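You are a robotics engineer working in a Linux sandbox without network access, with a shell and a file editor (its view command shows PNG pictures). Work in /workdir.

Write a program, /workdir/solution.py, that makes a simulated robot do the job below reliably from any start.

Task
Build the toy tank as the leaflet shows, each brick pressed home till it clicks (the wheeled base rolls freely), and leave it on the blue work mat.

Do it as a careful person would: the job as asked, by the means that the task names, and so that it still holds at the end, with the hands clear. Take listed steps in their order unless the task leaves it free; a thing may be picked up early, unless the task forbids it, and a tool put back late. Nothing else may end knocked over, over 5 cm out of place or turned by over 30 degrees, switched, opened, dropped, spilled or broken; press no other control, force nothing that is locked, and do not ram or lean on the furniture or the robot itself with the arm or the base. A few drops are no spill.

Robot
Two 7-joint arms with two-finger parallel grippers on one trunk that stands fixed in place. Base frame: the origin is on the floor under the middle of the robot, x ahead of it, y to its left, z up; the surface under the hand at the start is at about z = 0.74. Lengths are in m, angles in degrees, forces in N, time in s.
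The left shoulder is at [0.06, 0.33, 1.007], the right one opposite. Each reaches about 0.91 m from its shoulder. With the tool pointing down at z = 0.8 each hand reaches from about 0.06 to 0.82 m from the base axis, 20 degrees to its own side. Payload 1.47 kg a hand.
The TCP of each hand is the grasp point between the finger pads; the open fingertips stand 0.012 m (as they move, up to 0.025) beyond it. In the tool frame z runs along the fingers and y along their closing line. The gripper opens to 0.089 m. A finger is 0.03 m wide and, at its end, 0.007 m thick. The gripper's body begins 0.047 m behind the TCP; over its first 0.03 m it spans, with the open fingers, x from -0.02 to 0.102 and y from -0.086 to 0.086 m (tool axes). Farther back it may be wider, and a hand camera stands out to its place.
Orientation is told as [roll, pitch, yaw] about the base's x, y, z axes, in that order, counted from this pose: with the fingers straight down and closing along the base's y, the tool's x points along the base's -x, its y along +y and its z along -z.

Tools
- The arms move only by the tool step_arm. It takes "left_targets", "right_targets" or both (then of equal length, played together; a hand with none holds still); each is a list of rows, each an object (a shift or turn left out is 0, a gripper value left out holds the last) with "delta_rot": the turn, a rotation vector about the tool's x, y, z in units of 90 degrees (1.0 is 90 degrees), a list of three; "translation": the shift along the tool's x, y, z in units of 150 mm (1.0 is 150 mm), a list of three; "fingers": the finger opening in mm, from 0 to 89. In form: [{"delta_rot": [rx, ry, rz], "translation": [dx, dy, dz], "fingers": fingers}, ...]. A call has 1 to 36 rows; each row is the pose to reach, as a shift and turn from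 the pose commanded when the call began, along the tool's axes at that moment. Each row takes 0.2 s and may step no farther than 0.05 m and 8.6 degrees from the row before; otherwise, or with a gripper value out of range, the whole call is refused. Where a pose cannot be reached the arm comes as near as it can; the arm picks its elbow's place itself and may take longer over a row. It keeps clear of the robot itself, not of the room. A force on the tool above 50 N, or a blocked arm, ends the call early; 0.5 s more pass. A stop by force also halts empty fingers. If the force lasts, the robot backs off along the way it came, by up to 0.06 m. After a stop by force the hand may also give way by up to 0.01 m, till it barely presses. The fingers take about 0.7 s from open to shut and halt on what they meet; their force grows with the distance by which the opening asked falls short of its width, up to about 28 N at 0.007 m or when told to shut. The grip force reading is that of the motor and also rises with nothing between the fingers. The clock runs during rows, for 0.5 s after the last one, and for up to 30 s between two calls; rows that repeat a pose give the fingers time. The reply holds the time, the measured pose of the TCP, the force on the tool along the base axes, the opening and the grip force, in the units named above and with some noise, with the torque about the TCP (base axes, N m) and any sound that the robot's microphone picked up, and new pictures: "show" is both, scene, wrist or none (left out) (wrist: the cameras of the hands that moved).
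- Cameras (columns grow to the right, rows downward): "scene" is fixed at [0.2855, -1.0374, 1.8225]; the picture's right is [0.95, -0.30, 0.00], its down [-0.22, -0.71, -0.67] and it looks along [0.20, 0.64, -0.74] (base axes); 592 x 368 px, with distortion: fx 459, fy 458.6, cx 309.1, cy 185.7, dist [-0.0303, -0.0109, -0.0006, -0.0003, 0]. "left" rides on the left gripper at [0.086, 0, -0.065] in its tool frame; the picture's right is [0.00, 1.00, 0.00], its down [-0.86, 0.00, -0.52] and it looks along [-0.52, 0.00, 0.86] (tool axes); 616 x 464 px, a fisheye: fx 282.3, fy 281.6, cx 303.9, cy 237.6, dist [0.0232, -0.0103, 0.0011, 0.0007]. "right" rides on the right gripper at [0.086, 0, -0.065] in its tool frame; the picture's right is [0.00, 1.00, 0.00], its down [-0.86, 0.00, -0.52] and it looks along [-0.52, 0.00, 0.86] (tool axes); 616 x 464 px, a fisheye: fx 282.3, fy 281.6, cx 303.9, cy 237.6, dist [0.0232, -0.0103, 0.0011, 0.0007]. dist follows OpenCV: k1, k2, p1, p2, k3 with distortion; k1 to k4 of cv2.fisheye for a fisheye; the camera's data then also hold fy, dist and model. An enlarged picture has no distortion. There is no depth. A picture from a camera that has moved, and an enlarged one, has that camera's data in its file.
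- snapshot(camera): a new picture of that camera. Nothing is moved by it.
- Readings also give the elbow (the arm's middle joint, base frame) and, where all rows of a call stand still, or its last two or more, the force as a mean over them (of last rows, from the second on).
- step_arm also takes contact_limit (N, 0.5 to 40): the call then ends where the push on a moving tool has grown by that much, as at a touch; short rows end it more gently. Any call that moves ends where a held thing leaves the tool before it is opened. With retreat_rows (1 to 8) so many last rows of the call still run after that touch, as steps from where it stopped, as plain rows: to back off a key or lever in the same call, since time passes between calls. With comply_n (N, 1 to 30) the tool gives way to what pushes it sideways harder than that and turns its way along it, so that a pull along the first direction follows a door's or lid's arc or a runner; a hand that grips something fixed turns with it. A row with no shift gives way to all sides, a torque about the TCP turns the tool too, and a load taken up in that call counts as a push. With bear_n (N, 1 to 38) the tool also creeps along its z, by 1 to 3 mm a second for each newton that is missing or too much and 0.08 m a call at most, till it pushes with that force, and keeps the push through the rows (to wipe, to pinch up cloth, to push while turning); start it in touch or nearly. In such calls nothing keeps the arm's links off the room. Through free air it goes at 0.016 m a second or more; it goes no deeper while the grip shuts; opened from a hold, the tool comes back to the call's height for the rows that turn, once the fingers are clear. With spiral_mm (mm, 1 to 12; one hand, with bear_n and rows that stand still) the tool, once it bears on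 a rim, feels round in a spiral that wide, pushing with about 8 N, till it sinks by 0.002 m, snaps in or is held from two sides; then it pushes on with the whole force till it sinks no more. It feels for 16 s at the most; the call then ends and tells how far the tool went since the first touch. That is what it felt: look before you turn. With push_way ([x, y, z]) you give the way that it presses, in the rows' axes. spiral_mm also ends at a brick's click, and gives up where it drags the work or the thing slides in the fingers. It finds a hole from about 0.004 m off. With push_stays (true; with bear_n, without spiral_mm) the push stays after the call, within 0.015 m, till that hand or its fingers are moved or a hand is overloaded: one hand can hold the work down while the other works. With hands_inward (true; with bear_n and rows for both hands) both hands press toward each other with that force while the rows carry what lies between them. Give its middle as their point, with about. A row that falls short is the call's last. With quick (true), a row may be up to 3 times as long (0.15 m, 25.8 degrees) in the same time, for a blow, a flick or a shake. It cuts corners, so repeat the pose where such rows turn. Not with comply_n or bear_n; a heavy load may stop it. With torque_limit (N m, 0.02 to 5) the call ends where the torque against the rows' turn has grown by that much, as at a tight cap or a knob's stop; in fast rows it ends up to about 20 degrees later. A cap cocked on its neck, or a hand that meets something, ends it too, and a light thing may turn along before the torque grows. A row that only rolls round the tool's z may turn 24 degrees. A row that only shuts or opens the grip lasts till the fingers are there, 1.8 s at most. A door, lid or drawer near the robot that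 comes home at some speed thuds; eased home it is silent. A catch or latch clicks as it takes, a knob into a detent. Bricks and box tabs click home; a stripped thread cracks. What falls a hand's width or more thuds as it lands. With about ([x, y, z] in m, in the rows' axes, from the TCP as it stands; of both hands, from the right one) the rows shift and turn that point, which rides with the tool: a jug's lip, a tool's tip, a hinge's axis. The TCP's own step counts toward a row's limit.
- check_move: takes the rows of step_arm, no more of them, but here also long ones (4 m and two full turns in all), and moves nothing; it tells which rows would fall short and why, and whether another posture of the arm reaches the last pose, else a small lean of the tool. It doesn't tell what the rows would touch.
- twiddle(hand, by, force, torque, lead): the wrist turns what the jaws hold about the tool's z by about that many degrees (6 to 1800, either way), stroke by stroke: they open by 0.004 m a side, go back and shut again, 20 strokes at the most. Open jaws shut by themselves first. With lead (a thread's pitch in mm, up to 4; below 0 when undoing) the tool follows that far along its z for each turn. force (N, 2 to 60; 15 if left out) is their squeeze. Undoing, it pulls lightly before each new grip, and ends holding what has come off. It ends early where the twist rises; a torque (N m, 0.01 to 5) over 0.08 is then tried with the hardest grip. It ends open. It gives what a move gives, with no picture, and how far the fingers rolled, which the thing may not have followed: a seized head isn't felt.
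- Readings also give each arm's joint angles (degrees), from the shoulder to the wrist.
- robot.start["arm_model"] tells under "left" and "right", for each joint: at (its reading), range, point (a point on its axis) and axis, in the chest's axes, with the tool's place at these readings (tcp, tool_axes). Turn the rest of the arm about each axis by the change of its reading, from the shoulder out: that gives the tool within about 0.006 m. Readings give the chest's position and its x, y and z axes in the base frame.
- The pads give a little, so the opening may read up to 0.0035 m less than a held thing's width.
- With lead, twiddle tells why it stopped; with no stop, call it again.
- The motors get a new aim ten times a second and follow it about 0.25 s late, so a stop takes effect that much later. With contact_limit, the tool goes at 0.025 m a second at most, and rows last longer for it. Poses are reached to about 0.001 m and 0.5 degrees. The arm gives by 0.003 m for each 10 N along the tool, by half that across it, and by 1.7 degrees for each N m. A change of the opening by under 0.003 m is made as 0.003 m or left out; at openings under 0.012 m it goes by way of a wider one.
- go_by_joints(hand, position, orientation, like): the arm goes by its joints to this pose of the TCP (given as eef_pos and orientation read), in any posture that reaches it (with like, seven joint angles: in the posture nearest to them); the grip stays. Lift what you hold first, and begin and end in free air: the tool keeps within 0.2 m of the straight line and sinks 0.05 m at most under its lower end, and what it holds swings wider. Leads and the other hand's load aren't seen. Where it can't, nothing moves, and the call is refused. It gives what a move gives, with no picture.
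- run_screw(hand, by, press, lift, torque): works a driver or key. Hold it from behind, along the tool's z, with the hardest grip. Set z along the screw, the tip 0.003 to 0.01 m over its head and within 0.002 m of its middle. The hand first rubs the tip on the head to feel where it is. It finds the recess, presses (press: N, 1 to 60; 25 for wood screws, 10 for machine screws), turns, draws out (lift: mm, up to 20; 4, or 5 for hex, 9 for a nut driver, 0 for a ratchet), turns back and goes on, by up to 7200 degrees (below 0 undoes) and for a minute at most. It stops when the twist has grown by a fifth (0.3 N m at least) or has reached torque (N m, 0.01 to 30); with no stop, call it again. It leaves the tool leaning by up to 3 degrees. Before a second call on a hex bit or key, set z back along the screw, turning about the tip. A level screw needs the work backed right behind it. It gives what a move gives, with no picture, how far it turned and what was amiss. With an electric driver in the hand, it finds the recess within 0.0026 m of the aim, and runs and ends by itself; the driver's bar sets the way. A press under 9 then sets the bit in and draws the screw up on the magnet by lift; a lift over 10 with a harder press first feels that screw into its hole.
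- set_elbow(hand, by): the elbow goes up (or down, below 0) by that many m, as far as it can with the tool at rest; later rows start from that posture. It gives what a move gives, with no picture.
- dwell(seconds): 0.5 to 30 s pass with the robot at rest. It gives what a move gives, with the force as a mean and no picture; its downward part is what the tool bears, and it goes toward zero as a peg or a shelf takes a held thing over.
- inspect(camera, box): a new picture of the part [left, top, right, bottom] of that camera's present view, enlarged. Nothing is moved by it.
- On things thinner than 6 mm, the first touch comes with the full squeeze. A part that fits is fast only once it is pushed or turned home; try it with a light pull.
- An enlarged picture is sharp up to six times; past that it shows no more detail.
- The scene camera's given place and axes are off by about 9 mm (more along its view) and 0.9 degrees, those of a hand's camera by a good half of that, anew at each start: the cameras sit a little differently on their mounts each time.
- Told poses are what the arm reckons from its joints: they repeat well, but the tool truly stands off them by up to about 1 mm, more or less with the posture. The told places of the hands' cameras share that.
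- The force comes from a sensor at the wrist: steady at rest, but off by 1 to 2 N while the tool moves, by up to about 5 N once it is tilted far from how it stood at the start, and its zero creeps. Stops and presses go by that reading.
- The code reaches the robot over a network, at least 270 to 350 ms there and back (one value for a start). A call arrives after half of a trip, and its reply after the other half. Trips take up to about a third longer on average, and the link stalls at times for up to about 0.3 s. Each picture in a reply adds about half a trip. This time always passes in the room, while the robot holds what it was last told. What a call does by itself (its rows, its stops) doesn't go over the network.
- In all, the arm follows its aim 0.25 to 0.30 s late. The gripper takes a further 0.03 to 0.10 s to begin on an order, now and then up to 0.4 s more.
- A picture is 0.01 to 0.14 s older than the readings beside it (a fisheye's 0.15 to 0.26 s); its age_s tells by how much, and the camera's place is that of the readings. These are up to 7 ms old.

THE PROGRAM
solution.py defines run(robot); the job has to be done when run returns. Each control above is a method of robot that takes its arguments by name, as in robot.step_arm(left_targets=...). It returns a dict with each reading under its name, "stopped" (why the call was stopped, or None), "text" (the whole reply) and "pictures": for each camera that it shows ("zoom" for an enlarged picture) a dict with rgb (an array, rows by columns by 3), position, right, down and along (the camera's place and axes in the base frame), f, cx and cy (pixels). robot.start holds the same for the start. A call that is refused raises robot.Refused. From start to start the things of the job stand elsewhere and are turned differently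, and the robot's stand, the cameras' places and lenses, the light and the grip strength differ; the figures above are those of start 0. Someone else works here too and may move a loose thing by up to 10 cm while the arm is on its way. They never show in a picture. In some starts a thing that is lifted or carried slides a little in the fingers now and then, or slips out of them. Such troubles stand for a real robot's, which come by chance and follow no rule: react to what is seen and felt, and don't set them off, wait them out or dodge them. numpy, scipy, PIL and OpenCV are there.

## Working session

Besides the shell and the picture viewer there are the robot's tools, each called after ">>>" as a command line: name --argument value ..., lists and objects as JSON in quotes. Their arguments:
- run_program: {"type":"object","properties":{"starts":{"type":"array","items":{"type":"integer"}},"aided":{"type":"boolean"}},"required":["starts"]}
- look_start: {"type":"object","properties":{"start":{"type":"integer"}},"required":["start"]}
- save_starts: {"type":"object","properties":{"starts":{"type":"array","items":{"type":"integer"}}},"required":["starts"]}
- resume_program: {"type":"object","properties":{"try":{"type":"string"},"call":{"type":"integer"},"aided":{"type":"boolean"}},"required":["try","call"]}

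Start 0 reads:
time: 0.0
left_eef_pos: [0.4753, 0.4075, 1.0468]
left_orientation: [0.0, 0.0, 0.1]
left_contact_force: [0.0, 0.0, 0.0]
left_ft_torque: [0.0, 0.0, 0.0]
left_width: 0.0887
left_grip_force: 0.1
left_joint angles: [-63.1, -16.7, 46.1, 115.2, 12.3, 76.8, 159.0]
left_elbow: [0.071, 0.2691, 1.298]
right_eef_pos: [0.4626, -0.0142, 0.9777]
right_orientation: [-0.1, 0.0, 0.0]
right_contact_force: [0.0, 0.0, 0.0]
right_ft_torque: [0.0, 0.0, 0.0]
right_width: 0.0887
right_grip_force: 0.0
right_joint angles: [21.3, 8.0, 17.8, 106.0, -2.7, 66.5, -139.9]
right_elbow: [0.138, -0.2821, 1.2898]
chest position: [-0.0001, 0.0001, 1.007]
chest axes: [[1.0, 0.0004, 0.0], [-0.0004, 1.0, 0.0], [0.0, 0.0, 1.0]]
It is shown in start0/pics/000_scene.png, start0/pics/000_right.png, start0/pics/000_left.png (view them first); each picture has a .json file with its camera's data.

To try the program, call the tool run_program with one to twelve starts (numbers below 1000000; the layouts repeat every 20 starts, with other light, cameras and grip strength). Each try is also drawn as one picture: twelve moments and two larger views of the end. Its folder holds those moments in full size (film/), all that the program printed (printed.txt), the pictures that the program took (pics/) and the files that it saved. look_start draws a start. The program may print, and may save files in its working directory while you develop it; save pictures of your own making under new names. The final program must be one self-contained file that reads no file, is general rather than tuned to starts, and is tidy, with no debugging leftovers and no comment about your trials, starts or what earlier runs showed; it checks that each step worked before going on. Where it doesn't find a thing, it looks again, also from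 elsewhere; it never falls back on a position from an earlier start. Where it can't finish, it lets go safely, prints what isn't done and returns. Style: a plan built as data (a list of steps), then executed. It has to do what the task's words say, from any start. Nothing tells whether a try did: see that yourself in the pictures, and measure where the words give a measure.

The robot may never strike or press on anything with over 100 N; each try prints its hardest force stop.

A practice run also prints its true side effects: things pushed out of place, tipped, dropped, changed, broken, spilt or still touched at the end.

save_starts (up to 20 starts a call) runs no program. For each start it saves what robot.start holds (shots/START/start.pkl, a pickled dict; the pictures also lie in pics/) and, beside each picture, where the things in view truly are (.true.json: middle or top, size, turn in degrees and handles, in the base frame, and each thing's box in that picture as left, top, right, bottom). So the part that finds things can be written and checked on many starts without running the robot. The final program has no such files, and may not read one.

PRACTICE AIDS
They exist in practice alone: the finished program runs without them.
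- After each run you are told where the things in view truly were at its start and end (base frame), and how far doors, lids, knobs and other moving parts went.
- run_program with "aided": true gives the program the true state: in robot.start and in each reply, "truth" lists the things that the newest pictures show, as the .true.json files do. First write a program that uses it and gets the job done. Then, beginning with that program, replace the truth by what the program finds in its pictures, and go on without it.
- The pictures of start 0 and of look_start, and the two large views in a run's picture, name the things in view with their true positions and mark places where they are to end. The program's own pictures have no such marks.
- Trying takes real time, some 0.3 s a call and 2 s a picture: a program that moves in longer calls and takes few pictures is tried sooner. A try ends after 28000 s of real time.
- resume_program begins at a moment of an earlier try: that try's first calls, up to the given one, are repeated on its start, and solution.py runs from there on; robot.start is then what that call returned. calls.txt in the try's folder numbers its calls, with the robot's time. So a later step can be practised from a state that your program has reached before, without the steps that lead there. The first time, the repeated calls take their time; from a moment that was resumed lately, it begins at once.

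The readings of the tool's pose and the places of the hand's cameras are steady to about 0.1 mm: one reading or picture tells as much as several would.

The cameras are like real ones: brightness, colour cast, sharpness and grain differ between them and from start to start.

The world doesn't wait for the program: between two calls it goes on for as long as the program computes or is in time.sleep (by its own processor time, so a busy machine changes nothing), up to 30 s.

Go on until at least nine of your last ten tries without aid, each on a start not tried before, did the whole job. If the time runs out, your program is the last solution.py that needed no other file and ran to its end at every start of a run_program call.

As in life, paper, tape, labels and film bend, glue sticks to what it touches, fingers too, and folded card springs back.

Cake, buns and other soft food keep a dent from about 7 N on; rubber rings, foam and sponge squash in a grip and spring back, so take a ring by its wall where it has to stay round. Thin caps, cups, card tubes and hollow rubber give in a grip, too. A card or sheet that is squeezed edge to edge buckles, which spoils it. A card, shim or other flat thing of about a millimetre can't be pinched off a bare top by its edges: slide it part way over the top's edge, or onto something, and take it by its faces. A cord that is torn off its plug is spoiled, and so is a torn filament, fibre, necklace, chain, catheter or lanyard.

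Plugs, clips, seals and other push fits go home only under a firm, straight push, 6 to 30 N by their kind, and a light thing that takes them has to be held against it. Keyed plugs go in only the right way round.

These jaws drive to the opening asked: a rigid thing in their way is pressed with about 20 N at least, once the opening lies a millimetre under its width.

```bash
cd /workdir; ls -laR . | head -60; for f in start0/pics/*.json; do echo $f; cat $f; echo; done; nproc; free -g; python3 -V
```

```text
.:
total 16
drwxr-xr-x  4 agent agent 4096 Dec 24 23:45 .
drwxr-xr-x 22 root  root  4096 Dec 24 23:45 ..
drwxr-xr-x  2 agent agent 4096 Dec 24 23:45 pics
drwxr-xr-x  3 agent agent 4096 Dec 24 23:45 start0

./pics:
total 8
drwxr-xr-x 2 agent agent 4096 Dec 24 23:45 .
drwxr-xr-x 4 agent agent 4096 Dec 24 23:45 ..

./start0:
total 12
drwxr-xr-x 3 agent agent 4096 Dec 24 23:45 .
drwxr-xr-x 4 agent agent 4096 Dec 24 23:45 ..
drwxr-xr-x 2 agent agent 4096 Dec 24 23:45 pics

./start0/pics:
total 1132
drwxr-xr-x 2 agent agent   4096 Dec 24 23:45 .
drwxr-xr-x 3 agent agent   4096 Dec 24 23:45 ..
-rw-r--r-- 1 agent agent    272 Jan  1  1970 000_left.json
-rw-r--r-- 1 agent agent 363039 Jan  1  1970 000_left.png
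-rw-r--r-- 1 agent agent    272 Jan  1  1970 000_right.json
-rw-r--r-- 1 agent agent 450371 Jan  1  1970 000_right.png
-rw-r--r-- 1 agent agent    275 Jan  1  1970 000_scene.json
-rw-r--r-- 1 agent agent 319525 Jan  1  1970 000_scene.png
start0/pics/000_left.json
{"position": [0.3894, 0.4076, 1.1114], "right": [-0.0015, 1.0, -0.0007], "down": [0.8568, 0.0016, 0.5157], "along": [0.5157, 0.0001, -0.8568], "f": 282.3, "cx": 303.9, "cy": 237.6, "fy": 281.6, "dist": [0.0232, -0.0103, 0.0011, 0.0007], "model": "fisheye", "age_s": 0.239}
start0/pics/000_right.json
{"position": [0.3767, -0.0133, 1.0423], "right": [-0.0003, 1.0, -0.002], "down": [0.8568, 0.0013, 0.5157], "along": [0.5157, -0.0015, -0.8568], "f": 282.3, "cx": 303.9, "cy": 237.6, "fy": 281.6, "dist": [0.0232, -0.0103, 0.0011, 0.0007], "model": "fisheye", "age_s": 0.22}
start0/pics/000_scene.json
{"position": [0.2855, -1.0374, 1.8225], "right": [0.9544, -0.2985, 0.0], "down": [-0.2216, -0.7085, -0.67], "along": [0.2, 0.6395, -0.7423], "f": 459.0, "cx": 309.1, "cy": 185.7, "fy": 458.6, "dist": [-0.0303, -0.0109, -0.0006, -0.0003, 0], "model": "radial", "age_s": 0.033}
2
               total        used        free      shared  buff/cache   available
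Mem:               3           0           3           0           0           3
Swap:              0           0           0
Python 3.13.15
```

View /workdir/start0/pics/000_scene.png

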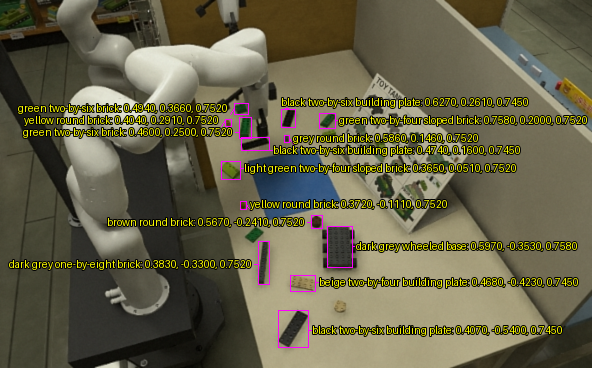

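View /workdir/start0/pics/000_right.png

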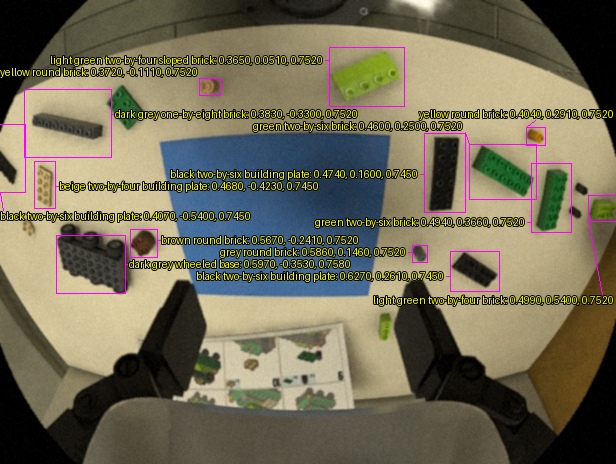

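View /workdir/start0/pics/000_left.png

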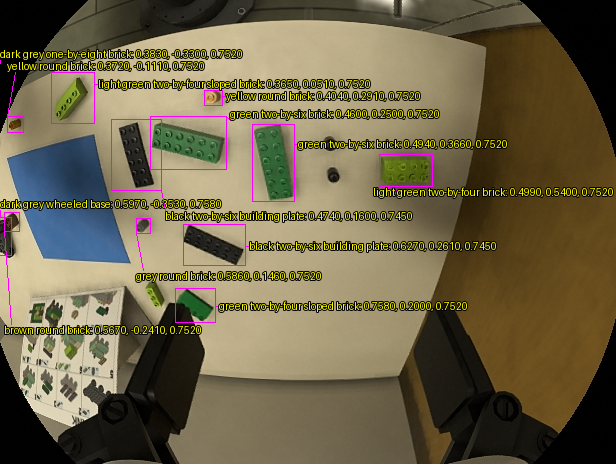

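>>> save_starts --starts '[0,1,2,3,4,5,6,7,8,9,10,11,12,13,14,15,16,17,18,19]'

```text
shots/0: start.pkl, pics/000_scene.true.json, pics/000_right.true.json, pics/000_left.true.json
shots/1: start.pkl, pics/000_scene.true.json, pics/000_right.true.json, pics/000_left.true.json
shots/2: start.pkl, pics/000_scene.true.json, pics/000_right.true.json, pics/000_left.true.json
shots/3: start.pkl, pics/000_scene.true.json, pics/000_right.true.json, pics/000_left.true.json
shots/4: start.pkl, pics/000_scene.true.json, pics/000_right.true.json, pics/000_left.true.json
shots/5: start.pkl, pics/000_scene.true.json, pics/000_right.true.json, pics/000_left.true.json
shots/6: start.pkl, pics/000_scene.true.json, pics/000_right.true.json, pics/000_left.true.json
shots/7: start.pkl, pics/000_scene.true.json, pics/000_right.true.json, pics/000_left.true.json
shots/8: start.pkl, pics/000_scene.true.json, pics/000_right.true.json, pics/000_left.true.json
shots/9: start.pkl, pics/000_scene.true.json, pics/000_right.true.json, pics/000_left.true.json
shots/10: start.pkl, pics/000_scene.true.json, pics/000_right.true.json, pics/000_left.true.json
shots/11: start.pkl, pics/000_scene.true.json, pics/000_right.true.json, pics/000_left.true.json
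shots/12: start.pkl, pics/000_scene.true.json, pics/000_right.true.json, pics/000_left.true.json
shots/13: start.pkl, pics/000_scene.true.json, pics/000_right.true.json, pics/000_left.true.json
shots/14: start.pkl, pics/000_scene.true.json, pics/000_right.true.json, pics/000_left.true.json
shots/15: start.pkl, pics/000_scene.true.json, pics/000_right.true.json, pics/000_left.true.json
shots/16: start.pkl, pics/000_scene.true.json, pics/000_right.true.json, pics/000_left.true.json
shots/17: start.pkl, pics/000_scene.true.json, pics/000_right.true.json, pics/000_left.true.json
shots/18: start.pkl, pics/000_scene.true.json, pics/000_right.true.json, pics/000_left.true.json
shots/19: start.pkl, pics/000_scene.true.json, pics/000_right.true.json, pics/000_left.true.json
```

>>> look_start --start 1

```text
time: 0.0
left_eef_pos: [0.4627, 0.4433, 1.05]
left_orientation: [0.1, 0.0, 0.0]
left_contact_force: [0.0, 0.0, 0.0]
left_ft_torque: [0.0, 0.0, 0.0]
left_width: 0.0889
left_grip_force: 0.0
left_joint angles: [-64.6, -16.8, 42.7, 115.6, 11.5, 77.2, 154.3]
left_elbow: [0.0722, 0.2721, 1.2989]
right_eef_pos: [0.4591, -0.0601, 0.999]
right_orientation: [0.0, 0.0, 0.0]
right_contact_force: [0.0, 0.0, 0.0]
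right_ft_torque: [0.0, 0.0, 0.0]
right_width: 0.0889
right_grip_force: 0.1
right_joint angles: [28.7, 1.2, 5.4, 110.2, -0.1, 68.6, -145.8]
right_elbow: [0.1089, -0.298, 1.2991]
chest position: [0.0001, 0.0, 1.0073]
chest axes: [[1.0, 0.0004, 0.0], [-0.0004, 1.0, 0.0], [0.0, 0.0, 1.0]]
pictures: runs/002_start1/pics/000_scene.png, runs/002_start1/pics/000_right.png, runs/002_start1/pics/000_left.png
```

```bash
cd /workdir; ls -R shots/0 runs; cat shots/0/pics/000_scene.true.json; python3 -c "
import pickle
d=pickle.load(open('shots/0/start.pkl','rb'))
for k,v in d.items():
    if k!='pictures': print(k,':',v)
for k,v in d['pictures'].items(): print(k,{a:(b if a!='rgb' else b.shape) for a,b in v.items()})
"; pip list 2>/dev/null
```

```text
runs:
002_start1

runs/002_start1:
pics

runs/002_start1/pics:
000_left.json
000_left.png
000_right.json
000_right.png
000_scene.json
000_scene.png

shots/0:
pics
start.pkl

shots/0/pics:
000_left.json
000_left.png
000_left.true.json
000_right.json
000_right.png
000_right.true.json
000_scene.json
000_scene.png
000_scene.true.json
{"time_s": 0.0, "things": [{"name": "blue work mat", "top": [0.55, -0.05, 0.742], "size": [0.27, 0.24], "yaw": -90.0}, {"name": "dark grey wheeled base", "centre": [0.597, -0.353, 0.758], "size": [0.128, 0.09, 0.036], "yaw": -108.0, "tilt": 0, "foot_top_z": [0.74, 0.776], "box": [327, 226, 352, 267]}, {"name": "black two-by-six building plate", "centre": [0.627, 0.261, 0.745], "size": [0.096, 0.032, 0.011], "yaw": -118.0, "tilt": 0, "foot_top_z": [0.74, 0.751], "box": [281, 109, 295, 127]}, {"name": "black two-by-six building plate", "centre": [0.474, 0.16, 0.745], "size": [0.096, 0.032, 0.011], "yaw": -174.0, "tilt": 0, "foot_top_z": [0.74, 0.751], "box": [241, 137, 269, 150]}, {"name": "black two-by-six building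 plate", "centre": [0.407, -0.54, 0.745], "size": [0.096, 0.032, 0.011], "yaw": -137.0, "tilt": 0, "foot_top_z": [0.74, 0.751], "box": [278, 310, 308, 347]}, {"name": "green two-by-six brick", "centre": [0.494, 0.366, 0.752], "size": [0.096, 0.032, 0.023], "yaw": 10.0, "tilt": 0, "foot_top_z": [0.74, 0.763], "box": [234, 103, 248, 114]}, {"name": "green two-by-six brick", "centre": [0.46, 0.25, 0.752], "size": [0.096, 0.032, 0.023], "yaw": -108.0, "tilt": 0, "foot_top_z": [0.74, 0.763], "box": [239, 117, 251, 138]}, {"name": "yellow round brick", "centre": [0.404, 0.291, 0.752], "size": [0.016, 0.016, 0.023], "yaw": 81.0, "tilt": 0, "foot_top_z": [0.74, 0.763], "box": [225, 119, 231, 126]}, {"name": "yellow round brick", "centre": [0.372, -0.111, 0.752], "size": [0.016, 0.016, 0.023], "yaw": 147.0, "tilt": 0, "foot_top_z": [0.74, 0.763], "box": [240, 201, 246, 209]}, {"name": "green two-by-four sloped brick", "centre": [0.758, 0.2, 0.752], "size": [0.032, 0.064, 0.023], "yaw": 133.0, "tilt": 0, "foot_top_z": [0.74, 0.763], "box": [319, 113, 335, 128]}, {"name": "beige two-by-four building plate", "centre": [0.468, -0.423, 0.745], "size": [0.064, 0.032, 0.011], "yaw": 150.0, "tilt": 0, "foot_top_z": [0.74, 0.751], "box": [290, 275, 315, 291]}, {"name": "grey round brick", "centre": [0.586, 0.146, 0.752], "size": [0.016, 0.016, 0.023], "yaw": -159.0, "tilt": 0, "foot_top_z": [0.74, 0.763], "box": [284, 135, 289, 142]}, {"name": "light green two-by-four sloped brick", "centre": [0.365, 0.051, 0.752], "size": [0.032, 0.064, 0.023], "yaw": -152.0, "tilt": 0, "foot_top_z": [0.74, 0.763], "box": [221, 161, 240, 179]}, {"name": "light green two-by-four brick", "centre": [0.499, 0.54, 0.752], "size": [0.064, 0.032, 0.023], "yaw": -86.0, "tilt": 0, "foot_top_z": [0.74, 0.763]}, {"name":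 "brown round brick", "centre": [0.567, -0.241, 0.752], "size": [0.032, 0.032, 0.023], "yaw": 120.0, "tilt": 0, "foot_top_z": [0.74, 0.763], "box": [311, 215, 322, 228]}, {"name": "dark grey one-by-eight brick", "centre": [0.383, -0.33, 0.752], "size": [0.128, 0.016, 0.023], "yaw": 70.0, "tilt": 0, "foot_top_z": [0.74, 0.763], "box": [258, 241, 269, 284]}]}stopped : None
text : time: 0.0
left_eef_pos: [0.4753, 0.4075, 1.0468]
left_orientation: [0.0, 0.0, 0.1]
left_contact_force: [0.0, 0.0, 0.0]
left_ft_torque: [0.0, 0.0, 0.0]
left_width: 0.0887
left_grip_force: 0.1
left_joint angles: [-63.1, -16.7, 46.1, 115.2, 12.3, 76.8, 159.0]
left_elbow: [0.071, 0.2691, 1.298]
right_eef_pos: [0.4626, -0.0142, 0.9777]
right_orientation: [-0.1, 0.0, 0.0]
right_contact_force: [0.0, 0.0, 0.0]
right_ft_torque: [0.0, 0.0, 0.0]
right_width: 0.0887
right_grip_force: 0.0
right_joint angles: [21.3, 8.0, 17.8, 106.0, -2.7, 66.5, -139.9]
right_elbow: [0.138, -0.2821, 1.2898]
chest position: [-0.0001, 0.0001, 1.007]
chest axes: [[1.0, 0.0004, 0.0], [-0.0004, 1.0, 0.0], [0.0, 0.0, 1.0]]
time : 0.0
left_eef_pos : [0.4753, 0.4075, 1.0468]
left_orientation : [0.0, 0.0, 0.1]
left_contact_force : [0.0, 0.0, 0.0]
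left_ft_torque : [0.0, 0.0, 0.0]
left_width : 0.0887
left_grip_force : 0.1
left_joint angles : [-63.1, -16.7, 46.1, 115.2, 12.3, 76.8, 159.0]
left_elbow : [0.071, 0.2691, 1.298]
right_eef_pos : [0.4626, -0.0142, 0.9777]
right_orientation : [-0.1, 0.0, 0.0]
right_contact_force : [0.0, 0.0, 0.0]
right_ft_torque : [0.0, 0.0, 0.0]
right_width : 0.0887
right_grip_force : 0.0
right_joint angles : [21.3, 8.0, 17.8, 106.0, -2.7, 66.5, -139.9]
right_elbow : [0.138, -0.2821, 1.2898]
chest position : [-0.0001, 0.0001, 1.007]
chest axes : [[1.0, 0.0004, 0.0], [-0.0004, 1.0, 0.0], [0.0, 0.0, 1.0]]
arm_model : {'left': {'at': [-63.12, -16.68, 46.11, 115.24, 12.26, 76.81, 158.97], 'range': [[-175.0, 175.0], [-116.0, 118.0], [-175.0, 175.0], [-3.0, 181.0], [-175.0, 175.0], [-95.0, 178.0], [-175.0, 175.0]], 'point': [[0.06, 0.33, 0.0], [0.06, 0.33, 0.0], [0.022, 0.255, 0.2807], [0.0715, 0.269, 0.2911], [0.4047, 0.3798, 0.2866], [0.4047, 0.3798, 0.2866], [0.4755, 0.4072, 0.1896]], 'axis': [[0.0, 0.0, -1.0], [-0.892, 0.4521, 0.0], [0.1298, 0.2561, -0.9579], [-0.3063, 0.9292, 0.2069], [-0.9084, -0.3503, 0.2284], [-0.3598, 0.933, 0.0002], [0.0003, -0.0001, 1.0]], 'slides': [False, False, False, False, False, False, False], 'tcp': [0.4755, 0.4072, 0.0398], 'tool_axes': [[-1.0, -0.001, 0.0003], [-0.001, 1.0, 0.0001], [-0.0003, 0.0001, -1.0]]}, 'right': {'at': [21.32, 7.97, 17.84, 105.96, -2.68, 66.54, -139.91], 'range': [[-175.0, 175.0], [-116.0, 118.0], [-175.0, 175.0], [-3.0, 181.0], [-175.0, 175.0], [-95.0, 178.0], [-175.0, 175.0]], 'point': [[0.06, -0.33, 0.0], [0.06, -0.33, 0.0], [0.0978, -0.3152, 0.2902], [0.1381, -0.2823, 0.2832], [0.4044, -0.063, 0.2175], [0.4044, -0.063, 0.2175], [0.4625, -0.0142, 0.1204]], 'axis': [[0.0, 0.0, 1.0], [-0.3636, 0.9316, 0.0], [0.1292, 0.0504, 0.9903], [-0.6287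, 0.7765, 0.0425], [0.7018, 0.59, -0.3992], [-0.6437, 0.7653, -0.0004], [-0.0007, -0.0011, -1.0]], 'slides': [False, False, False, False, False, False, False], 'tcp': [0.4624, -0.0144, -0.0294], 'tool_axes': [[-1.0, 0.0005, 0.0007], [0.0005, 1.0, -0.0011], [-0.0007, -0.0011, -1.0]]}}
scene {'position': array([ 0.2855, -1.0374,  1.8225]), 'right': array([ 0.9544, -0.2985,  0.    ]), 'down': array([-0.2216, -0.7085, -0.67  ]), 'along': array([ 0.2   ,  0.6395, -0.7423]), 'f': 459.0, 'cx': 309.1, 'cy': 185.7, 'fy': 458.6, 'dist': array([-0.0303, -0.0109, -0.0006, -0.0003,  0.    ]), 'model': 'radial', 'age_s': 0.033, 'rgb': (368, 592, 3)}
right {'position': array([ 0.3767, -0.0133,  1.0423]), 'right': array([-3.e-04,  1.e+00, -2.e-03]), 'down': array([0.8568, 0.0013, 0.5157]), 'along': array([ 0.5157, -0.0015, -0.8568]), 'f': 282.3, 'cx': 303.9, 'cy': 237.6, 'fy': 281.6, 'dist': array([ 0.0232, -0.0103,  0.0011,  0.0007]), 'model': 'fisheye', 'age_s': 0.22, 'rgb': (464, 616, 3)}
left {'position': array([0.3894, 0.4076, 1.1114]), 'right': array([-1.5e-03,  1.0e+00, -7.0e-04]), 'down': array([0.8568, 0.0016, 0.5157]), 'along': array([ 5.157e-01,  1.000e-04, -8.568e-01]), 'f': 282.3, 'cx': 303.9, 'cy': 237.6, 'fy': 281.6, 'dist': array([ 0.0232, -0.0103,  0.0011,  0.0007]), 'model': 'fisheye', 'age_s': 0.239, 'rgb': (464, 616, 3)}
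```

View /workdir/runs/002_start1/pics/000_scene.png

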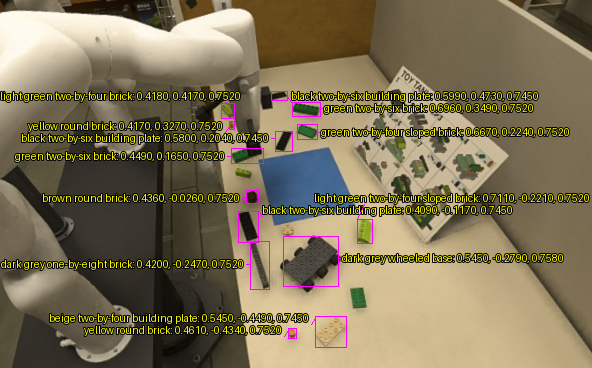

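```bash
cd /workdir; python3 -c "
import json,glob
for s in range(20):
    T={}
    for c in ['scene','left','right']:
        for t in json.load(open(f'shots/{s}/pics/000_{c}.true.json'))['things']:
            T[(t['name'],tuple(t.get('centre',t.get('top'))))]=t
    print('---',s,len(T))
    if s<4:
      for k,t in T.items(): print('  ',k,t['size'],t['yaw'],t.get('tilt'))
    else:
      print('   ',[ (k[0],k[1],t['yaw']) for k,t in T.items() if 'mat' in k[0] or 'base' in k[0]])
      print('   ',sorted(set(k[0] for k in T)))
"
python3 -c "
from PIL import Image
W=Image.new('RGB',(592*3,368*4))
for i in range(12):
    W.paste(Image.open(f'shots/{i}/pics/000_scene.png'),((i%3)*592,(i//3)*368))
W.save('/tmp/m.png')
"
```

```text
--- 0 16
   ('blue work mat', (0.55, -0.05, 0.742)) [0.27, 0.24] -90.0 None
   ('dark grey wheeled base', (0.597, -0.353, 0.758)) [0.128, 0.09, 0.036] -108.0 0
   ('black two-by-six building plate', (0.627, 0.261, 0.745)) [0.096, 0.032, 0.011] -118.0 0
   ('black two-by-six building plate', (0.474, 0.16, 0.745)) [0.096, 0.032, 0.011] -174.0 0
   ('black two-by-six building plate', (0.407, -0.54, 0.745)) [0.096, 0.032, 0.011] -137.0 0
   ('green two-by-six brick', (0.494, 0.366, 0.752)) [0.096, 0.032, 0.023] 10.0 0
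   ('green two-by-six brick', (0.46, 0.25, 0.752)) [0.096, 0.032, 0.023] -108.0 0
   ('yellow round brick', (0.404, 0.291, 0.752)) [0.016, 0.016, 0.023] 81.0 0
   ('yellow round brick', (0.372, -0.111, 0.752)) [0.016, 0.016, 0.023] 147.0 0
   ('green two-by-four sloped brick', (0.758, 0.2, 0.752)) [0.032, 0.064, 0.023] 133.0 0
   ('beige two-by-four building plate', (0.468, -0.423, 0.745)) [0.064, 0.032, 0.011] 150.0 0
   ('grey round brick', (0.586, 0.146, 0.752)) [0.016, 0.016, 0.023] -159.0 0
   ('light green two-by-four sloped brick', (0.365, 0.051, 0.752)) [0.032, 0.064, 0.023] -152.0 0
   ('light green two-by-four brick', (0.499, 0.54, 0.752)) [0.064, 0.032, 0.023] -86.0 0
   ('brown round brick', (0.567, -0.241, 0.752)) [0.032, 0.032, 0.023] 120.0 0
   ('dark grey one-by-eight brick', (0.383, -0.33, 0.752)) [0.128, 0.016, 0.023] 70.0 0
--- 1 16
   ('blue work mat', (0.6, 0.0, 0.742)) [0.27, 0.24] -90.0 None
   ('dark grey wheeled base', (0.545, -0.279, 0.758)) [0.128, 0.09, 0.036] 31.0 0
   ('black two-by-six building plate', (0.599, 0.473, 0.745)) [0.096, 0.032, 0.011] -172.0 0
   ('black two-by-six building plate', (0.58, 0.204, 0.745)) [0.096, 0.032, 0.011] 61.0 0
   ('black two-by-six building plate', (0.409, -0.117, 0.745)) [0.096, 0.032, 0.011] 97.0 0
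   ('green two-by-six brick', (0.696, 0.349, 0.752)) [0.096, 0.032, 0.023] 148.0 0
   ('green two-by-six brick', (0.449, 0.165, 0.752)) [0.096, 0.032, 0.023] 16.0 0
   ('yellow round brick', (0.417, 0.327, 0.752)) [0.016, 0.016, 0.023] 35.0 0
   ('yellow round brick', (0.461, -0.434, 0.752)) [0.016, 0.016, 0.023] 139.0 0
   ('green two-by-four sloped brick', (0.667, 0.224, 0.752)) [0.032, 0.064, 0.023] -134.0 0
   ('beige two-by-four building plate', (0.545, -0.449, 0.745)) [0.064, 0.032, 0.011] -152.0 0
   ('grey round brick', (0.487, 0.346, 0.752)) [0.016, 0.016, 0.023] -27.0 0
   ('light green two-by-four sloped brick', (0.711, -0.221, 0.752)) [0.032, 0.064, 0.023] -29.0 0
   ('light green two-by-four brick', (0.418, 0.417, 0.752)) [0.064, 0.032, 0.023] 110.0 0
   ('brown round brick', (0.436, -0.026, 0.752)) [0.032, 0.032, 0.023] 103.0 0
   ('dark grey one-by-eight brick', (0.42, -0.247, 0.752)) [0.128, 0.016, 0.023] 96.0 0
--- 2 16
   ('blue work mat', (0.45, -0.1, 0.742)) [0.27, 0.24] -90.0 None
   ('dark grey wheeled base', (0.613, -0.382, 0.758)) [0.128, 0.09, 0.036] 103.0 0
   ('black two-by-six building plate', (0.534, 0.212, 0.745)) [0.096, 0.032, 0.011] 10.0 0
   ('black two-by-six building plate', (0.346, 0.199, 0.745)) [0.096, 0.032, 0.011] -105.0 0
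   ('black two-by-six building plate', (0.296, -0.335, 0.745)) [0.096, 0.032, 0.011] 125.0 0
   ('green two-by-six brick', (0.329, 0.314, 0.752)) [0.096, 0.032, 0.023] -99.0 0
   ('green two-by-six brick', (0.463, 0.082, 0.752)) [0.096, 0.032, 0.023] -179.0 0
   ('yellow round brick', (0.334, 0.453, 0.752)) [0.016, 0.016, 0.023] 101.0 0
   ('yellow round brick', (0.372, -0.383, 0.752)) [0.016, 0.016, 0.023] -85.0 0
   ('green two-by-four sloped brick', (0.286, -0.016, 0.752)) [0.032, 0.064, 0.023] -95.0 0
   ('beige two-by-four building plate', (0.457, -0.551, 0.745)) [0.064, 0.032, 0.011] -159.0 0
   ('grey round brick', (0.249, 0.202, 0.752)) [0.016, 0.016, 0.023] 117.0 0
   ('light green two-by-four sloped brick', (0.48, -0.4, 0.752)) [0.032, 0.064, 0.023] 79.0 0
   ('light green two-by-four brick', (0.263, 0.107, 0.752)) [0.064, 0.032, 0.023] -76.0 0
   ('brown round brick', (0.265, -0.437, 0.752)) [0.032, 0.032, 0.023] -130.0 0
   ('dark grey one-by-eight brick', (0.264, -0.143, 0.752)) [0.128, 0.016, 0.023] 130.0 0
--- 3 16
   ('blue work mat', (0.55, -0.15, 0.742)) [0.27, 0.24] -90.0 None
   ('dark grey wheeled base', (0.654, -0.408, 0.758)) [0.128, 0.09, 0.036] 161.0 0
   ('black two-by-six building plate', (0.526, 0.368, 0.745)) [0.096, 0.032, 0.011] 159.0 0
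   ('black two-by-six building plate', (0.533, 0.252, 0.745)) [0.096, 0.032, 0.011] -70.0 0
   ('black two-by-six building plate', (0.392, -0.118, 0.746)) [0.096, 0.032, 0.011] 36.0 1
   ('green two-by-six brick', (0.66, 0.2, 0.752)) [0.096, 0.032, 0.023] -171.0 0
   ('green two-by-six brick', (0.502, 0.076, 0.752)) [0.096, 0.032, 0.023] -94.0 0
   ('yellow round brick', (0.376, 0.229, 0.752)) [0.016, 0.016, 0.023] 95.0 0
   ('yellow round brick', (0.409, -0.511, 0.752)) [0.016, 0.016, 0.023] -36.0 0
   ('green two-by-four sloped brick', (0.456, 0.25, 0.752)) [0.032, 0.064, 0.023] 25.0 0
   ('beige two-by-four building plate', (0.494, -0.632, 0.745)) [0.064, 0.032, 0.011] -76.0 0
   ('grey round brick', (0.647, 0.253, 0.752)) [0.016, 0.016, 0.023] 128.0 0
   ('light green two-by-four sloped brick', (0.518, -0.351, 0.752)) [0.032, 0.064, 0.023] -172.0 0
   ('light green two-by-four brick', (0.427, 0.15, 0.752)) [0.064, 0.032, 0.023] 174.0 0
   ('brown round brick', (0.621, -0.537, 0.752)) [0.032, 0.032, 0.023] 52.0 0
   ('dark grey one-by-eight brick', (0.442, -0.318, 0.752)) [0.128, 0.016, 0.023] -58.0 0
--- 4 16
    [('blue work mat', (0.55, 0.0, 0.742), -90.0), ('dark grey wheeled base', (0.605, -0.283, 0.758), -70.0)]
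    ['beige two-by-four building plate', 'black two-by-six building plate', 'blue work mat', 'brown round brick', 'dark grey one-by-eight brick', 'dark grey wheeled base', 'green two-by-four sloped brick', 'green two-by-six brick', 'grey round brick', 'light green two-by-four brick', 'light green two-by-four sloped brick', 'yellow round brick']
--- 5 16
    [('blue work mat', (0.45, -0.15, 0.742), -90.0), ('dark grey wheeled base', (0.563, -0.482, 0.758), -173.0)]
    ['beige two-by-four building plate', 'black two-by-six building plate', 'blue work mat', 'brown round brick', 'dark grey one-by-eight brick', 'dark grey wheeled base', 'green two-by-four sloped brick', 'green two-by-six brick', 'grey round brick', 'light green two-by-four brick', 'light green two-by-four sloped brick', 'yellow round brick']
--- 6 16
    [('blue work mat', (0.55, 0.0, 0.742), -90.0), ('dark grey wheeled base', (0.619, -0.326, 0.758), -12.0)]
    ['beige two-by-four building plate', 'black two-by-six building plate', 'blue work mat', 'brown round brick', 'dark grey one-by-eight brick', 'dark grey wheeled base', 'green two-by-four sloped brick', 'green two-by-six brick', 'grey round brick', 'light green two-by-four brick', 'light green two-by-four sloped brick', 'yellow round brick']
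--- 7 16
    [('blue work mat', (0.6, -0.1, 0.742), -90.0), ('dark grey wheeled base', (0.615, -0.509, 0.758), -5.0)]
    ['beige two-by-four building plate', 'black two-by-six building plate', 'blue work mat', 'brown round brick', 'dark grey one-by-eight brick', 'dark grey wheeled base', 'green two-by-four sloped brick', 'green two-by-six brick', 'grey round brick', 'light green two-by-four brick', 'light green two-by-four sloped brick', 'yellow round brick']
--- 8 16
    [('blue work mat', (0.5, -0.1, 0.742), -90.0), ('dark grey wheeled base', (0.652, -0.411, 0.758), -26.0)]
    ['beige two-by-four building plate', 'black two-by-six building plate', 'blue work mat', 'brown round brick', 'dark grey one-by-eight brick', 'dark grey wheeled base', 'green two-by-four sloped brick', 'green two-by-six brick', 'grey round brick', 'light green two-by-four brick', 'light green two-by-four sloped brick', 'yellow round brick']
--- 9 16
    [('blue work mat', (0.6, -0.05, 0.742), -90.0), ('dark grey wheeled base', (0.654, -0.375, 0.758), 160.0)]
    ['beige two-by-four building plate', 'black two-by-six building plate', 'blue work mat', 'brown round brick', 'dark grey one-by-eight brick', 'dark grey wheeled base', 'green two-by-four sloped brick', 'green two-by-six brick', 'grey round brick', 'light green two-by-four brick', 'light green two-by-four sloped brick', 'yellow round brick']
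--- 10 16
    [('blue work mat', (0.5, -0.1, 0.742), -90.0), ('dark grey wheeled base', (0.593, -0.414, 0.758), -7.0)]
    ['beige two-by-four building plate', 'black two-by-six building plate', 'blue work mat', 'brown round brick', 'dark grey one-by-eight brick', 'dark grey wheeled base', 'green two-by-four sloped brick', 'green two-by-six brick', 'grey round brick', 'light green two-by-four brick', 'light green two-by-four sloped brick', 'yellow round brick']
--- 11 16
    [('blue work mat', (0.5, -0.2, 0.742), -90.0), ('dark grey wheeled base', (0.564, -0.53, 0.758), -167.0)]
    ['beige two-by-four building plate', 'black two-by-six building plate', 'blue work mat', 'brown round brick', 'dark grey one-by-eight brick', 'dark grey wheeled base', 'green two-by-four sloped brick', 'green two-by-six brick', 'grey round brick', 'light green two-by-four brick', 'light green two-by-four sloped brick', 'yellow round brick']
--- 12 16
    [('blue work mat', (0.65, -0.1, 0.742), -90.0), ('dark grey wheeled base', (0.769, -0.469, 0.758), -42.0)]
    ['beige two-by-four building plate', 'black two-by-six building plate', 'blue work mat', 'brown round brick', 'dark grey one-by-eight brick', 'dark grey wheeled base', 'green two-by-four sloped brick', 'green two-by-six brick', 'grey round brick', 'light green two-by-four brick', 'light green two-by-four sloped brick', 'yellow round brick']
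--- 13 16
    [('blue work mat', (0.55, -0.15, 0.742), -90.0), ('dark grey wheeled base', (0.597, -0.446, 0.758), -46.0)]
    ['beige two-by-four building plate', 'black two-by-six building plate', 'blue work mat', 'brown round brick', 'dark grey one-by-eight brick', 'dark grey wheeled base', 'green two-by-four sloped brick', 'green two-by-six brick', 'grey round brick', 'light green two-by-four brick', 'light green two-by-four sloped brick', 'yellow round brick']
--- 14 16
    [('blue work mat', (0.55, -0.15, 0.742), -90.0), ('dark grey wheeled base', (0.608, -0.422, 0.758), -177.0)]
    ['beige two-by-four building plate', 'black two-by-six building plate', 'blue work mat', 'brown round brick', 'dark grey one-by-eight brick', 'dark grey wheeled base', 'green two-by-four sloped brick', 'green two-by-six brick', 'grey round brick', 'light green two-by-four brick', 'light green two-by-four sloped brick', 'yellow round brick']
--- 15 16
    [('blue work mat', (0.6, -0.05, 0.742), -90.0), ('dark grey wheeled base', (0.668, -0.402, 0.758), 129.0)]
    ['beige two-by-four building plate', 'black two-by-six building plate', 'blue work mat', 'brown round brick', 'dark grey one-by-eight brick', 'dark grey wheeled base', 'green two-by-four sloped brick', 'green two-by-six brick', 'grey round brick', 'light green two-by-four brick', 'light green two-by-four sloped brick', 'yellow round brick']
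--- 16 16
    [('blue work mat', (0.6, -0.1, 0.742), -90.0), ('dark grey wheeled base', (0.651, -0.408, 0.758), 25.0)]
    ['beige two-by-four building plate', 'black two-by-six building plate', 'blue work mat', 'brown round brick', 'dark grey one-by-eight brick', 'dark grey wheeled base', 'green two-by-four sloped brick', 'green two-by-six brick', 'grey round brick', 'light green two-by-four brick', 'light green two-by-four sloped brick', 'yellow round brick']
--- 17 16
    [('blue work mat', (0.55, -0.1, 0.742), -90.0), ('dark grey wheeled base', (0.571, -0.479, 0.758), -87.0)]
    ['beige two-by-four building plate', 'black two-by-six building plate', 'blue work mat', 'brown round brick', 'dark grey one-by-eight brick', 'dark grey wheeled base', 'green two-by-four sloped brick', 'green two-by-six brick', 'grey round brick', 'light green two-by-four brick', 'light green two-by-four sloped brick', 'yellow round brick']
--- 18 16
    [('blue work mat', (0.5, -0.1, 0.742), -90.0), ('dark grey wheeled base', (0.615, -0.508, 0.758), 112.0)]
    ['beige two-by-four building plate', 'black two-by-six building plate', 'blue work mat', 'brown round brick', 'dark grey one-by-eight brick', 'dark grey wheeled base', 'green two-by-four sloped brick', 'green two-by-six brick', 'grey round brick', 'light green two-by-four brick', 'light green two-by-four sloped brick', 'yellow round brick']
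--- 19 16
    [('blue work mat', (0.65, -0.2, 0.742), -90.0), ('dark grey wheeled base', (0.72, -0.576, 0.758), 86.0)]
    ['beige two-by-four building plate', 'black two-by-six building plate', 'blue work mat', 'brown round brick', 'dark grey one-by-eight brick', 'dark grey wheeled base', 'green two-by-four sloped brick', 'green two-by-six brick', 'grey round brick', 'light green two-by-four brick', 'light green two-by-four sloped brick', 'yellow round brick']
```

View /tmp/m.png

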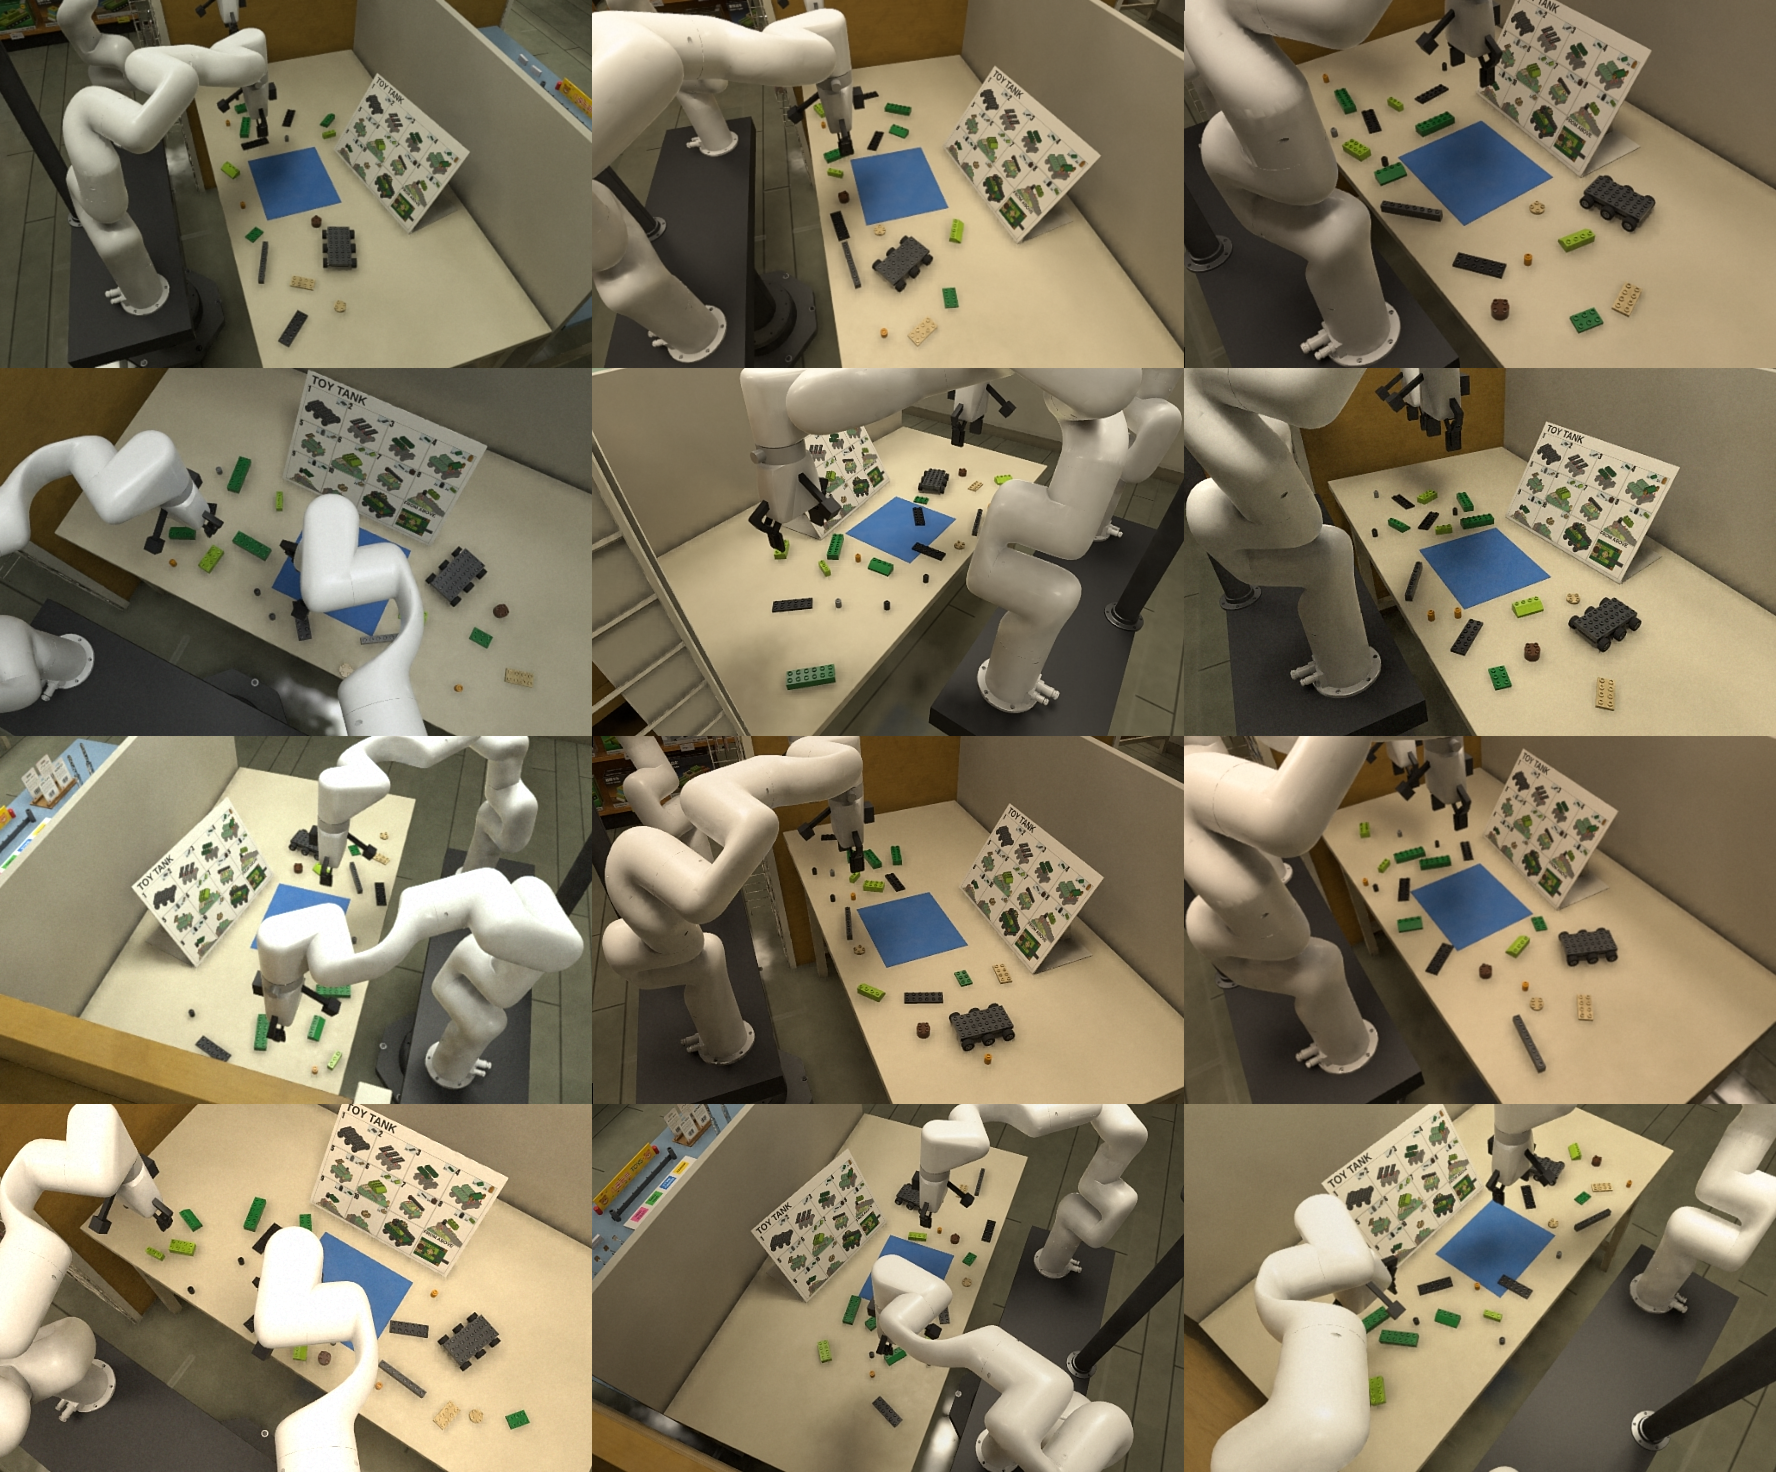

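```bash
cd /workdir; mkdir -p dev; cat > dev/base.py <<'EOF'
import numpy as np, cv2, pickle
from scipy.spatial.transform import Rotation as Rot
R0=np.diag([-1.,1,-1])
def pose(r,h):
    return np.array(r[h+'_eef_pos']), Rot.from_euler('xyz',r[h+'_orientation'],degrees=True).as_matrix()@R0
def ori(roll=0,pitch=0,yaw=0):
    return Rot.from_euler('xyz',[roll,pitch,yaw],degrees=True).as_matrix()@R0
class Bot:
    def __init__(s,robot):
        s.robot=robot; s.r=robot.start; s.n=0
    def move(s,h,p,R,fingers=None,**kw):
        p0,Ra=pose(s.r,h)
        d=Ra.T@(np.array(p)-p0); rv=Rot.from_matrix(Ra.T@R).as_rotvec(degrees=True)
        n=int(max(1,np.ceil(np.linalg.norm(d)/0.04),np.ceil(np.linalg.norm(rv)/8)))
        rows=[]
        for i in range(1,n+1):
            row={'translation':(d*i/n/0.15).tolist(),'delta_rot':(rv*i/n/90).tolist()}
            if fingers is not None: row['fingers']=fingers
            rows.append(row)
        s.r=s.robot.step_arm(**{h+'_targets':rows},**kw)
        return s.r
EOF
cat dev/base.py > solution.py; cat >> solution.py <<'EOF'
def run(robot):
    b=Bot(robot)
    r=b.move('right',[0.60,-0.05,1.08],ori(0,-5,0),show='both'); print(r['text']); print(r.keys())
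    r=robot.inspect(camera='right',box=[150,150,460,400]); print(r['text'])
    r=b.move('right',[0.66,-0.05,1.05],ori(0,-35,0),show='both'); print(r['text'])
    for box in ([100,40,510,350],[130,40,310,175],[300,40,480,175],[130,150,310,285],[300,150,480,285],[130,250,310,385],[300,250,480,385]):
        r=robot.inspect(camera='right',box=box); print(r['text']); print({k:(v if k!='rgb' else v.shape) for k,v in r['pictures']['zoom'].items()})
EOF
```

```text
(no output)
```

>>> run_program --starts '[0]' --aided true

```text
start 0: the program ran to its end; ended at 8 s after 10 calls; force stops 0; side effects: none; picture: runs/003_start0/film.png
truly, at the start (base frame, m): blue work mat top [0.55, -0.05, 0.742], turned -90.0 degrees; dark grey wheeled base middle [0.597, -0.353, 0.758], turned -108.0 degrees; black two-by-six building plate middle [0.627, 0.261, 0.745], turned -118.0 degrees; black two-by-six building plate middle [0.474, 0.16, 0.745], turned -174.0 degrees; black two-by-six building plate middle [0.407, -0.54, 0.745], turned -137.0 degrees; green two-by-six brick middle [0.494, 0.366, 0.752], turned 10.0 degrees; green two-by-six brick middle [0.46, 0.25, 0.752], turned -108.0 degrees; yellow round brick middle [0.404, 0.291, 0.752], turned 81.0 degrees; yellow round brick middle [0.372, -0.111, 0.752], turned 147.0 degrees; green two-by-four sloped brick middle [0.758, 0.2, 0.752], turned 133.0 degrees; beige two-by-four building plate middle [0.468, -0.423, 0.745], turned 150.0 degrees; grey round brick middle [0.586, 0.146, 0.752], turned -159.0 degrees; light green two-by-four sloped brick middle [0.365, 0.051, 0.752], turned -152.0 degrees; light green two-by-four brick middle [0.499, 0.54, 0.752], turned -86.0 degrees; brown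 round brick middle [0.567, -0.241, 0.752], turned 120.0 degrees; dark grey one-by-eight brick middle [0.383, -0.33, 0.752], turned 70.0 degrees
truly, at the end (base frame, m): blue work mat top [0.55, -0.05, 0.742], turned -90.0 degrees; dark grey wheeled base middle [0.597, -0.353, 0.758], turned -108.0 degrees; black two-by-six building plate middle [0.627, 0.261, 0.745], turned -118.0 degrees; black two-by-six building plate middle [0.474, 0.16, 0.745], turned -174.0 degrees; black two-by-six building plate middle [0.407, -0.54, 0.745], turned -137.0 degrees; green two-by-six brick middle [0.494, 0.366, 0.752], turned 10.0 degrees; green two-by-six brick middle [0.46, 0.25, 0.752], turned -108.0 degrees; yellow round brick middle [0.404, 0.291, 0.752], turned 81.0 degrees; yellow round brick middle [0.372, -0.111, 0.752], turned 147.0 degrees; green two-by-four sloped brick middle [0.758, 0.2, 0.752], turned 133.0 degrees; beige two-by-four building plate middle [0.468, -0.423, 0.745], turned 150.0 degrees; grey round brick middle [0.586, 0.146, 0.752], turned -159.0 degrees; light green two-by-four sloped brick middle [0.365, 0.051, 0.752], turned -152.0 degrees; light green two-by-four brick middle [0.499, 0.54, 0.752], turned -86.0 degrees; brown round brick middle [0.567, -0.241, 0.752], turned 120.0 degrees; dark grey one-by-eight brick middle [0.383, -0.33, 0.752], turned 70.0 degrees
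ht_contact_force: [0.4, -0.2, -0.7]
right_ft_torque: [0.04, -0.02, 0.05]
right_width: 0.0887
right_grip_force: 0.0
right_joint angles: [20.2, 15.0, 9.6, 96.7, -29.0, 40.6, -133.8]
right_elbow: [0.175, -0.278, 1.277]
right joints allow a turn about the tool's z of: [320.0, -40.0]
chest position: [-0.0001, 0.0001, 1.007]
chest axes: [[1.0, 0.0, 0.0], [0.0, 1.0, -0.0001], [0.0, 0.0001, 1.0]]
0.98 times; it has an f, cx and cy of its own
{'position': array([ 0.5527, -0.0501,  1.0534]), 'right': array([-0.0039,  1.    , -0.0012]), 'down': array([0.4077, 0.0027, 0.9131]), 'along': array([ 0.9131,  0.0031, -0.4077]), 'f': 277.9, 'cx': 305.2, 'cy': 385.3, 'age_s': 0.205, 'rgb': (616, 616, 3)}
2.44 times; it has an f, cx and cy of its own
{'position': array([ 0.5526, -0.05  ,  1.0535]), 'right': array([-0.0041,  1.    , -0.0011]), 'down': array([0.4076, 0.0026, 0.9131]), 'along': array([ 0.9131,  0.0033, -0.4076]), 'f': 688.2, 'cx': 598.0, 'cy': 726.2, 'age_s': 0.22, 'rgb': (616, 616, 3)}
2.42 times; it has an f, cx and cy of its own
{'position': array([ 0.5527, -0.05  ,  1.0535]), 'right': array([-0.004 ,  1.    , -0.0011]), 'down': array([0.4076, 0.0026, 0.9131]), 'along': array([ 0.9131,  0.0033, -0.4077]), 'f': 684.1, 'cx': 11.0, 'cy': 725.4, 'age_s': 0.201, 'rgb': (616, 616, 3)}
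2.91 times; it has an f, cx and cy of its own
{'position': array([ 0.5527, -0.05  ,  1.0535]), 'right': array([-0.004 ,  1.    , -0.0011]), 'down': array([0.4077, 0.0026, 0.9131]), 'along': array([ 0.9131,  0.0033, -0.4077]), 'f': 821.2, 'cx': 597.6, 'cy': 379.3, 'age_s': 0.216, 'rgb': (616, 616, 3)}
2.89 times; it has an f, cx and cy of its own
{'position': array([ 0.5527, -0.05  ,  1.0535]), 'right': array([-0.004 ,  1.    , -0.0011]), 'down': array([0.4076, 0.0026, 0.9131]), 'along': array([ 0.9131,  0.0033, -0.4077]), 'f': 816.7, 'cx': 11.3, 'cy': 379.1, 'age_s': 0.217, 'rgb': (616, 616, 3)}
2.70 times; it has an f, cx and cy of its own
{'position': array([ 0.5527, -0.05  ,  1.0535]), 'right': array([-0.0041,  1.    , -0.0011]), 'down': array([0.4076, 0.0026, 0.9131]), 'along': array([ 0.9131,  0.0033, -0.4077]), 'f': 763.0, 'cx': 597.8, 'cy': 36.9, 'age_s': 0.198, 'rgb': (616, 616, 3)}
2.69 times; it has an f, cx and cy of its own
{'position': array([ 0.5527, -0.05  ,  1.0535]), 'right': array([-0.0041,  1.    , -0.0011]), 'down': array([0.4077, 0.0026, 0.9131]), 'along': array([ 0.9131,  0.0033, -0.4077]), 'f': 758.3, 'cx': 11.2, 'cy': 37.5, 'age_s': 0.203, 'rgb': (616, 616, 3)}
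```

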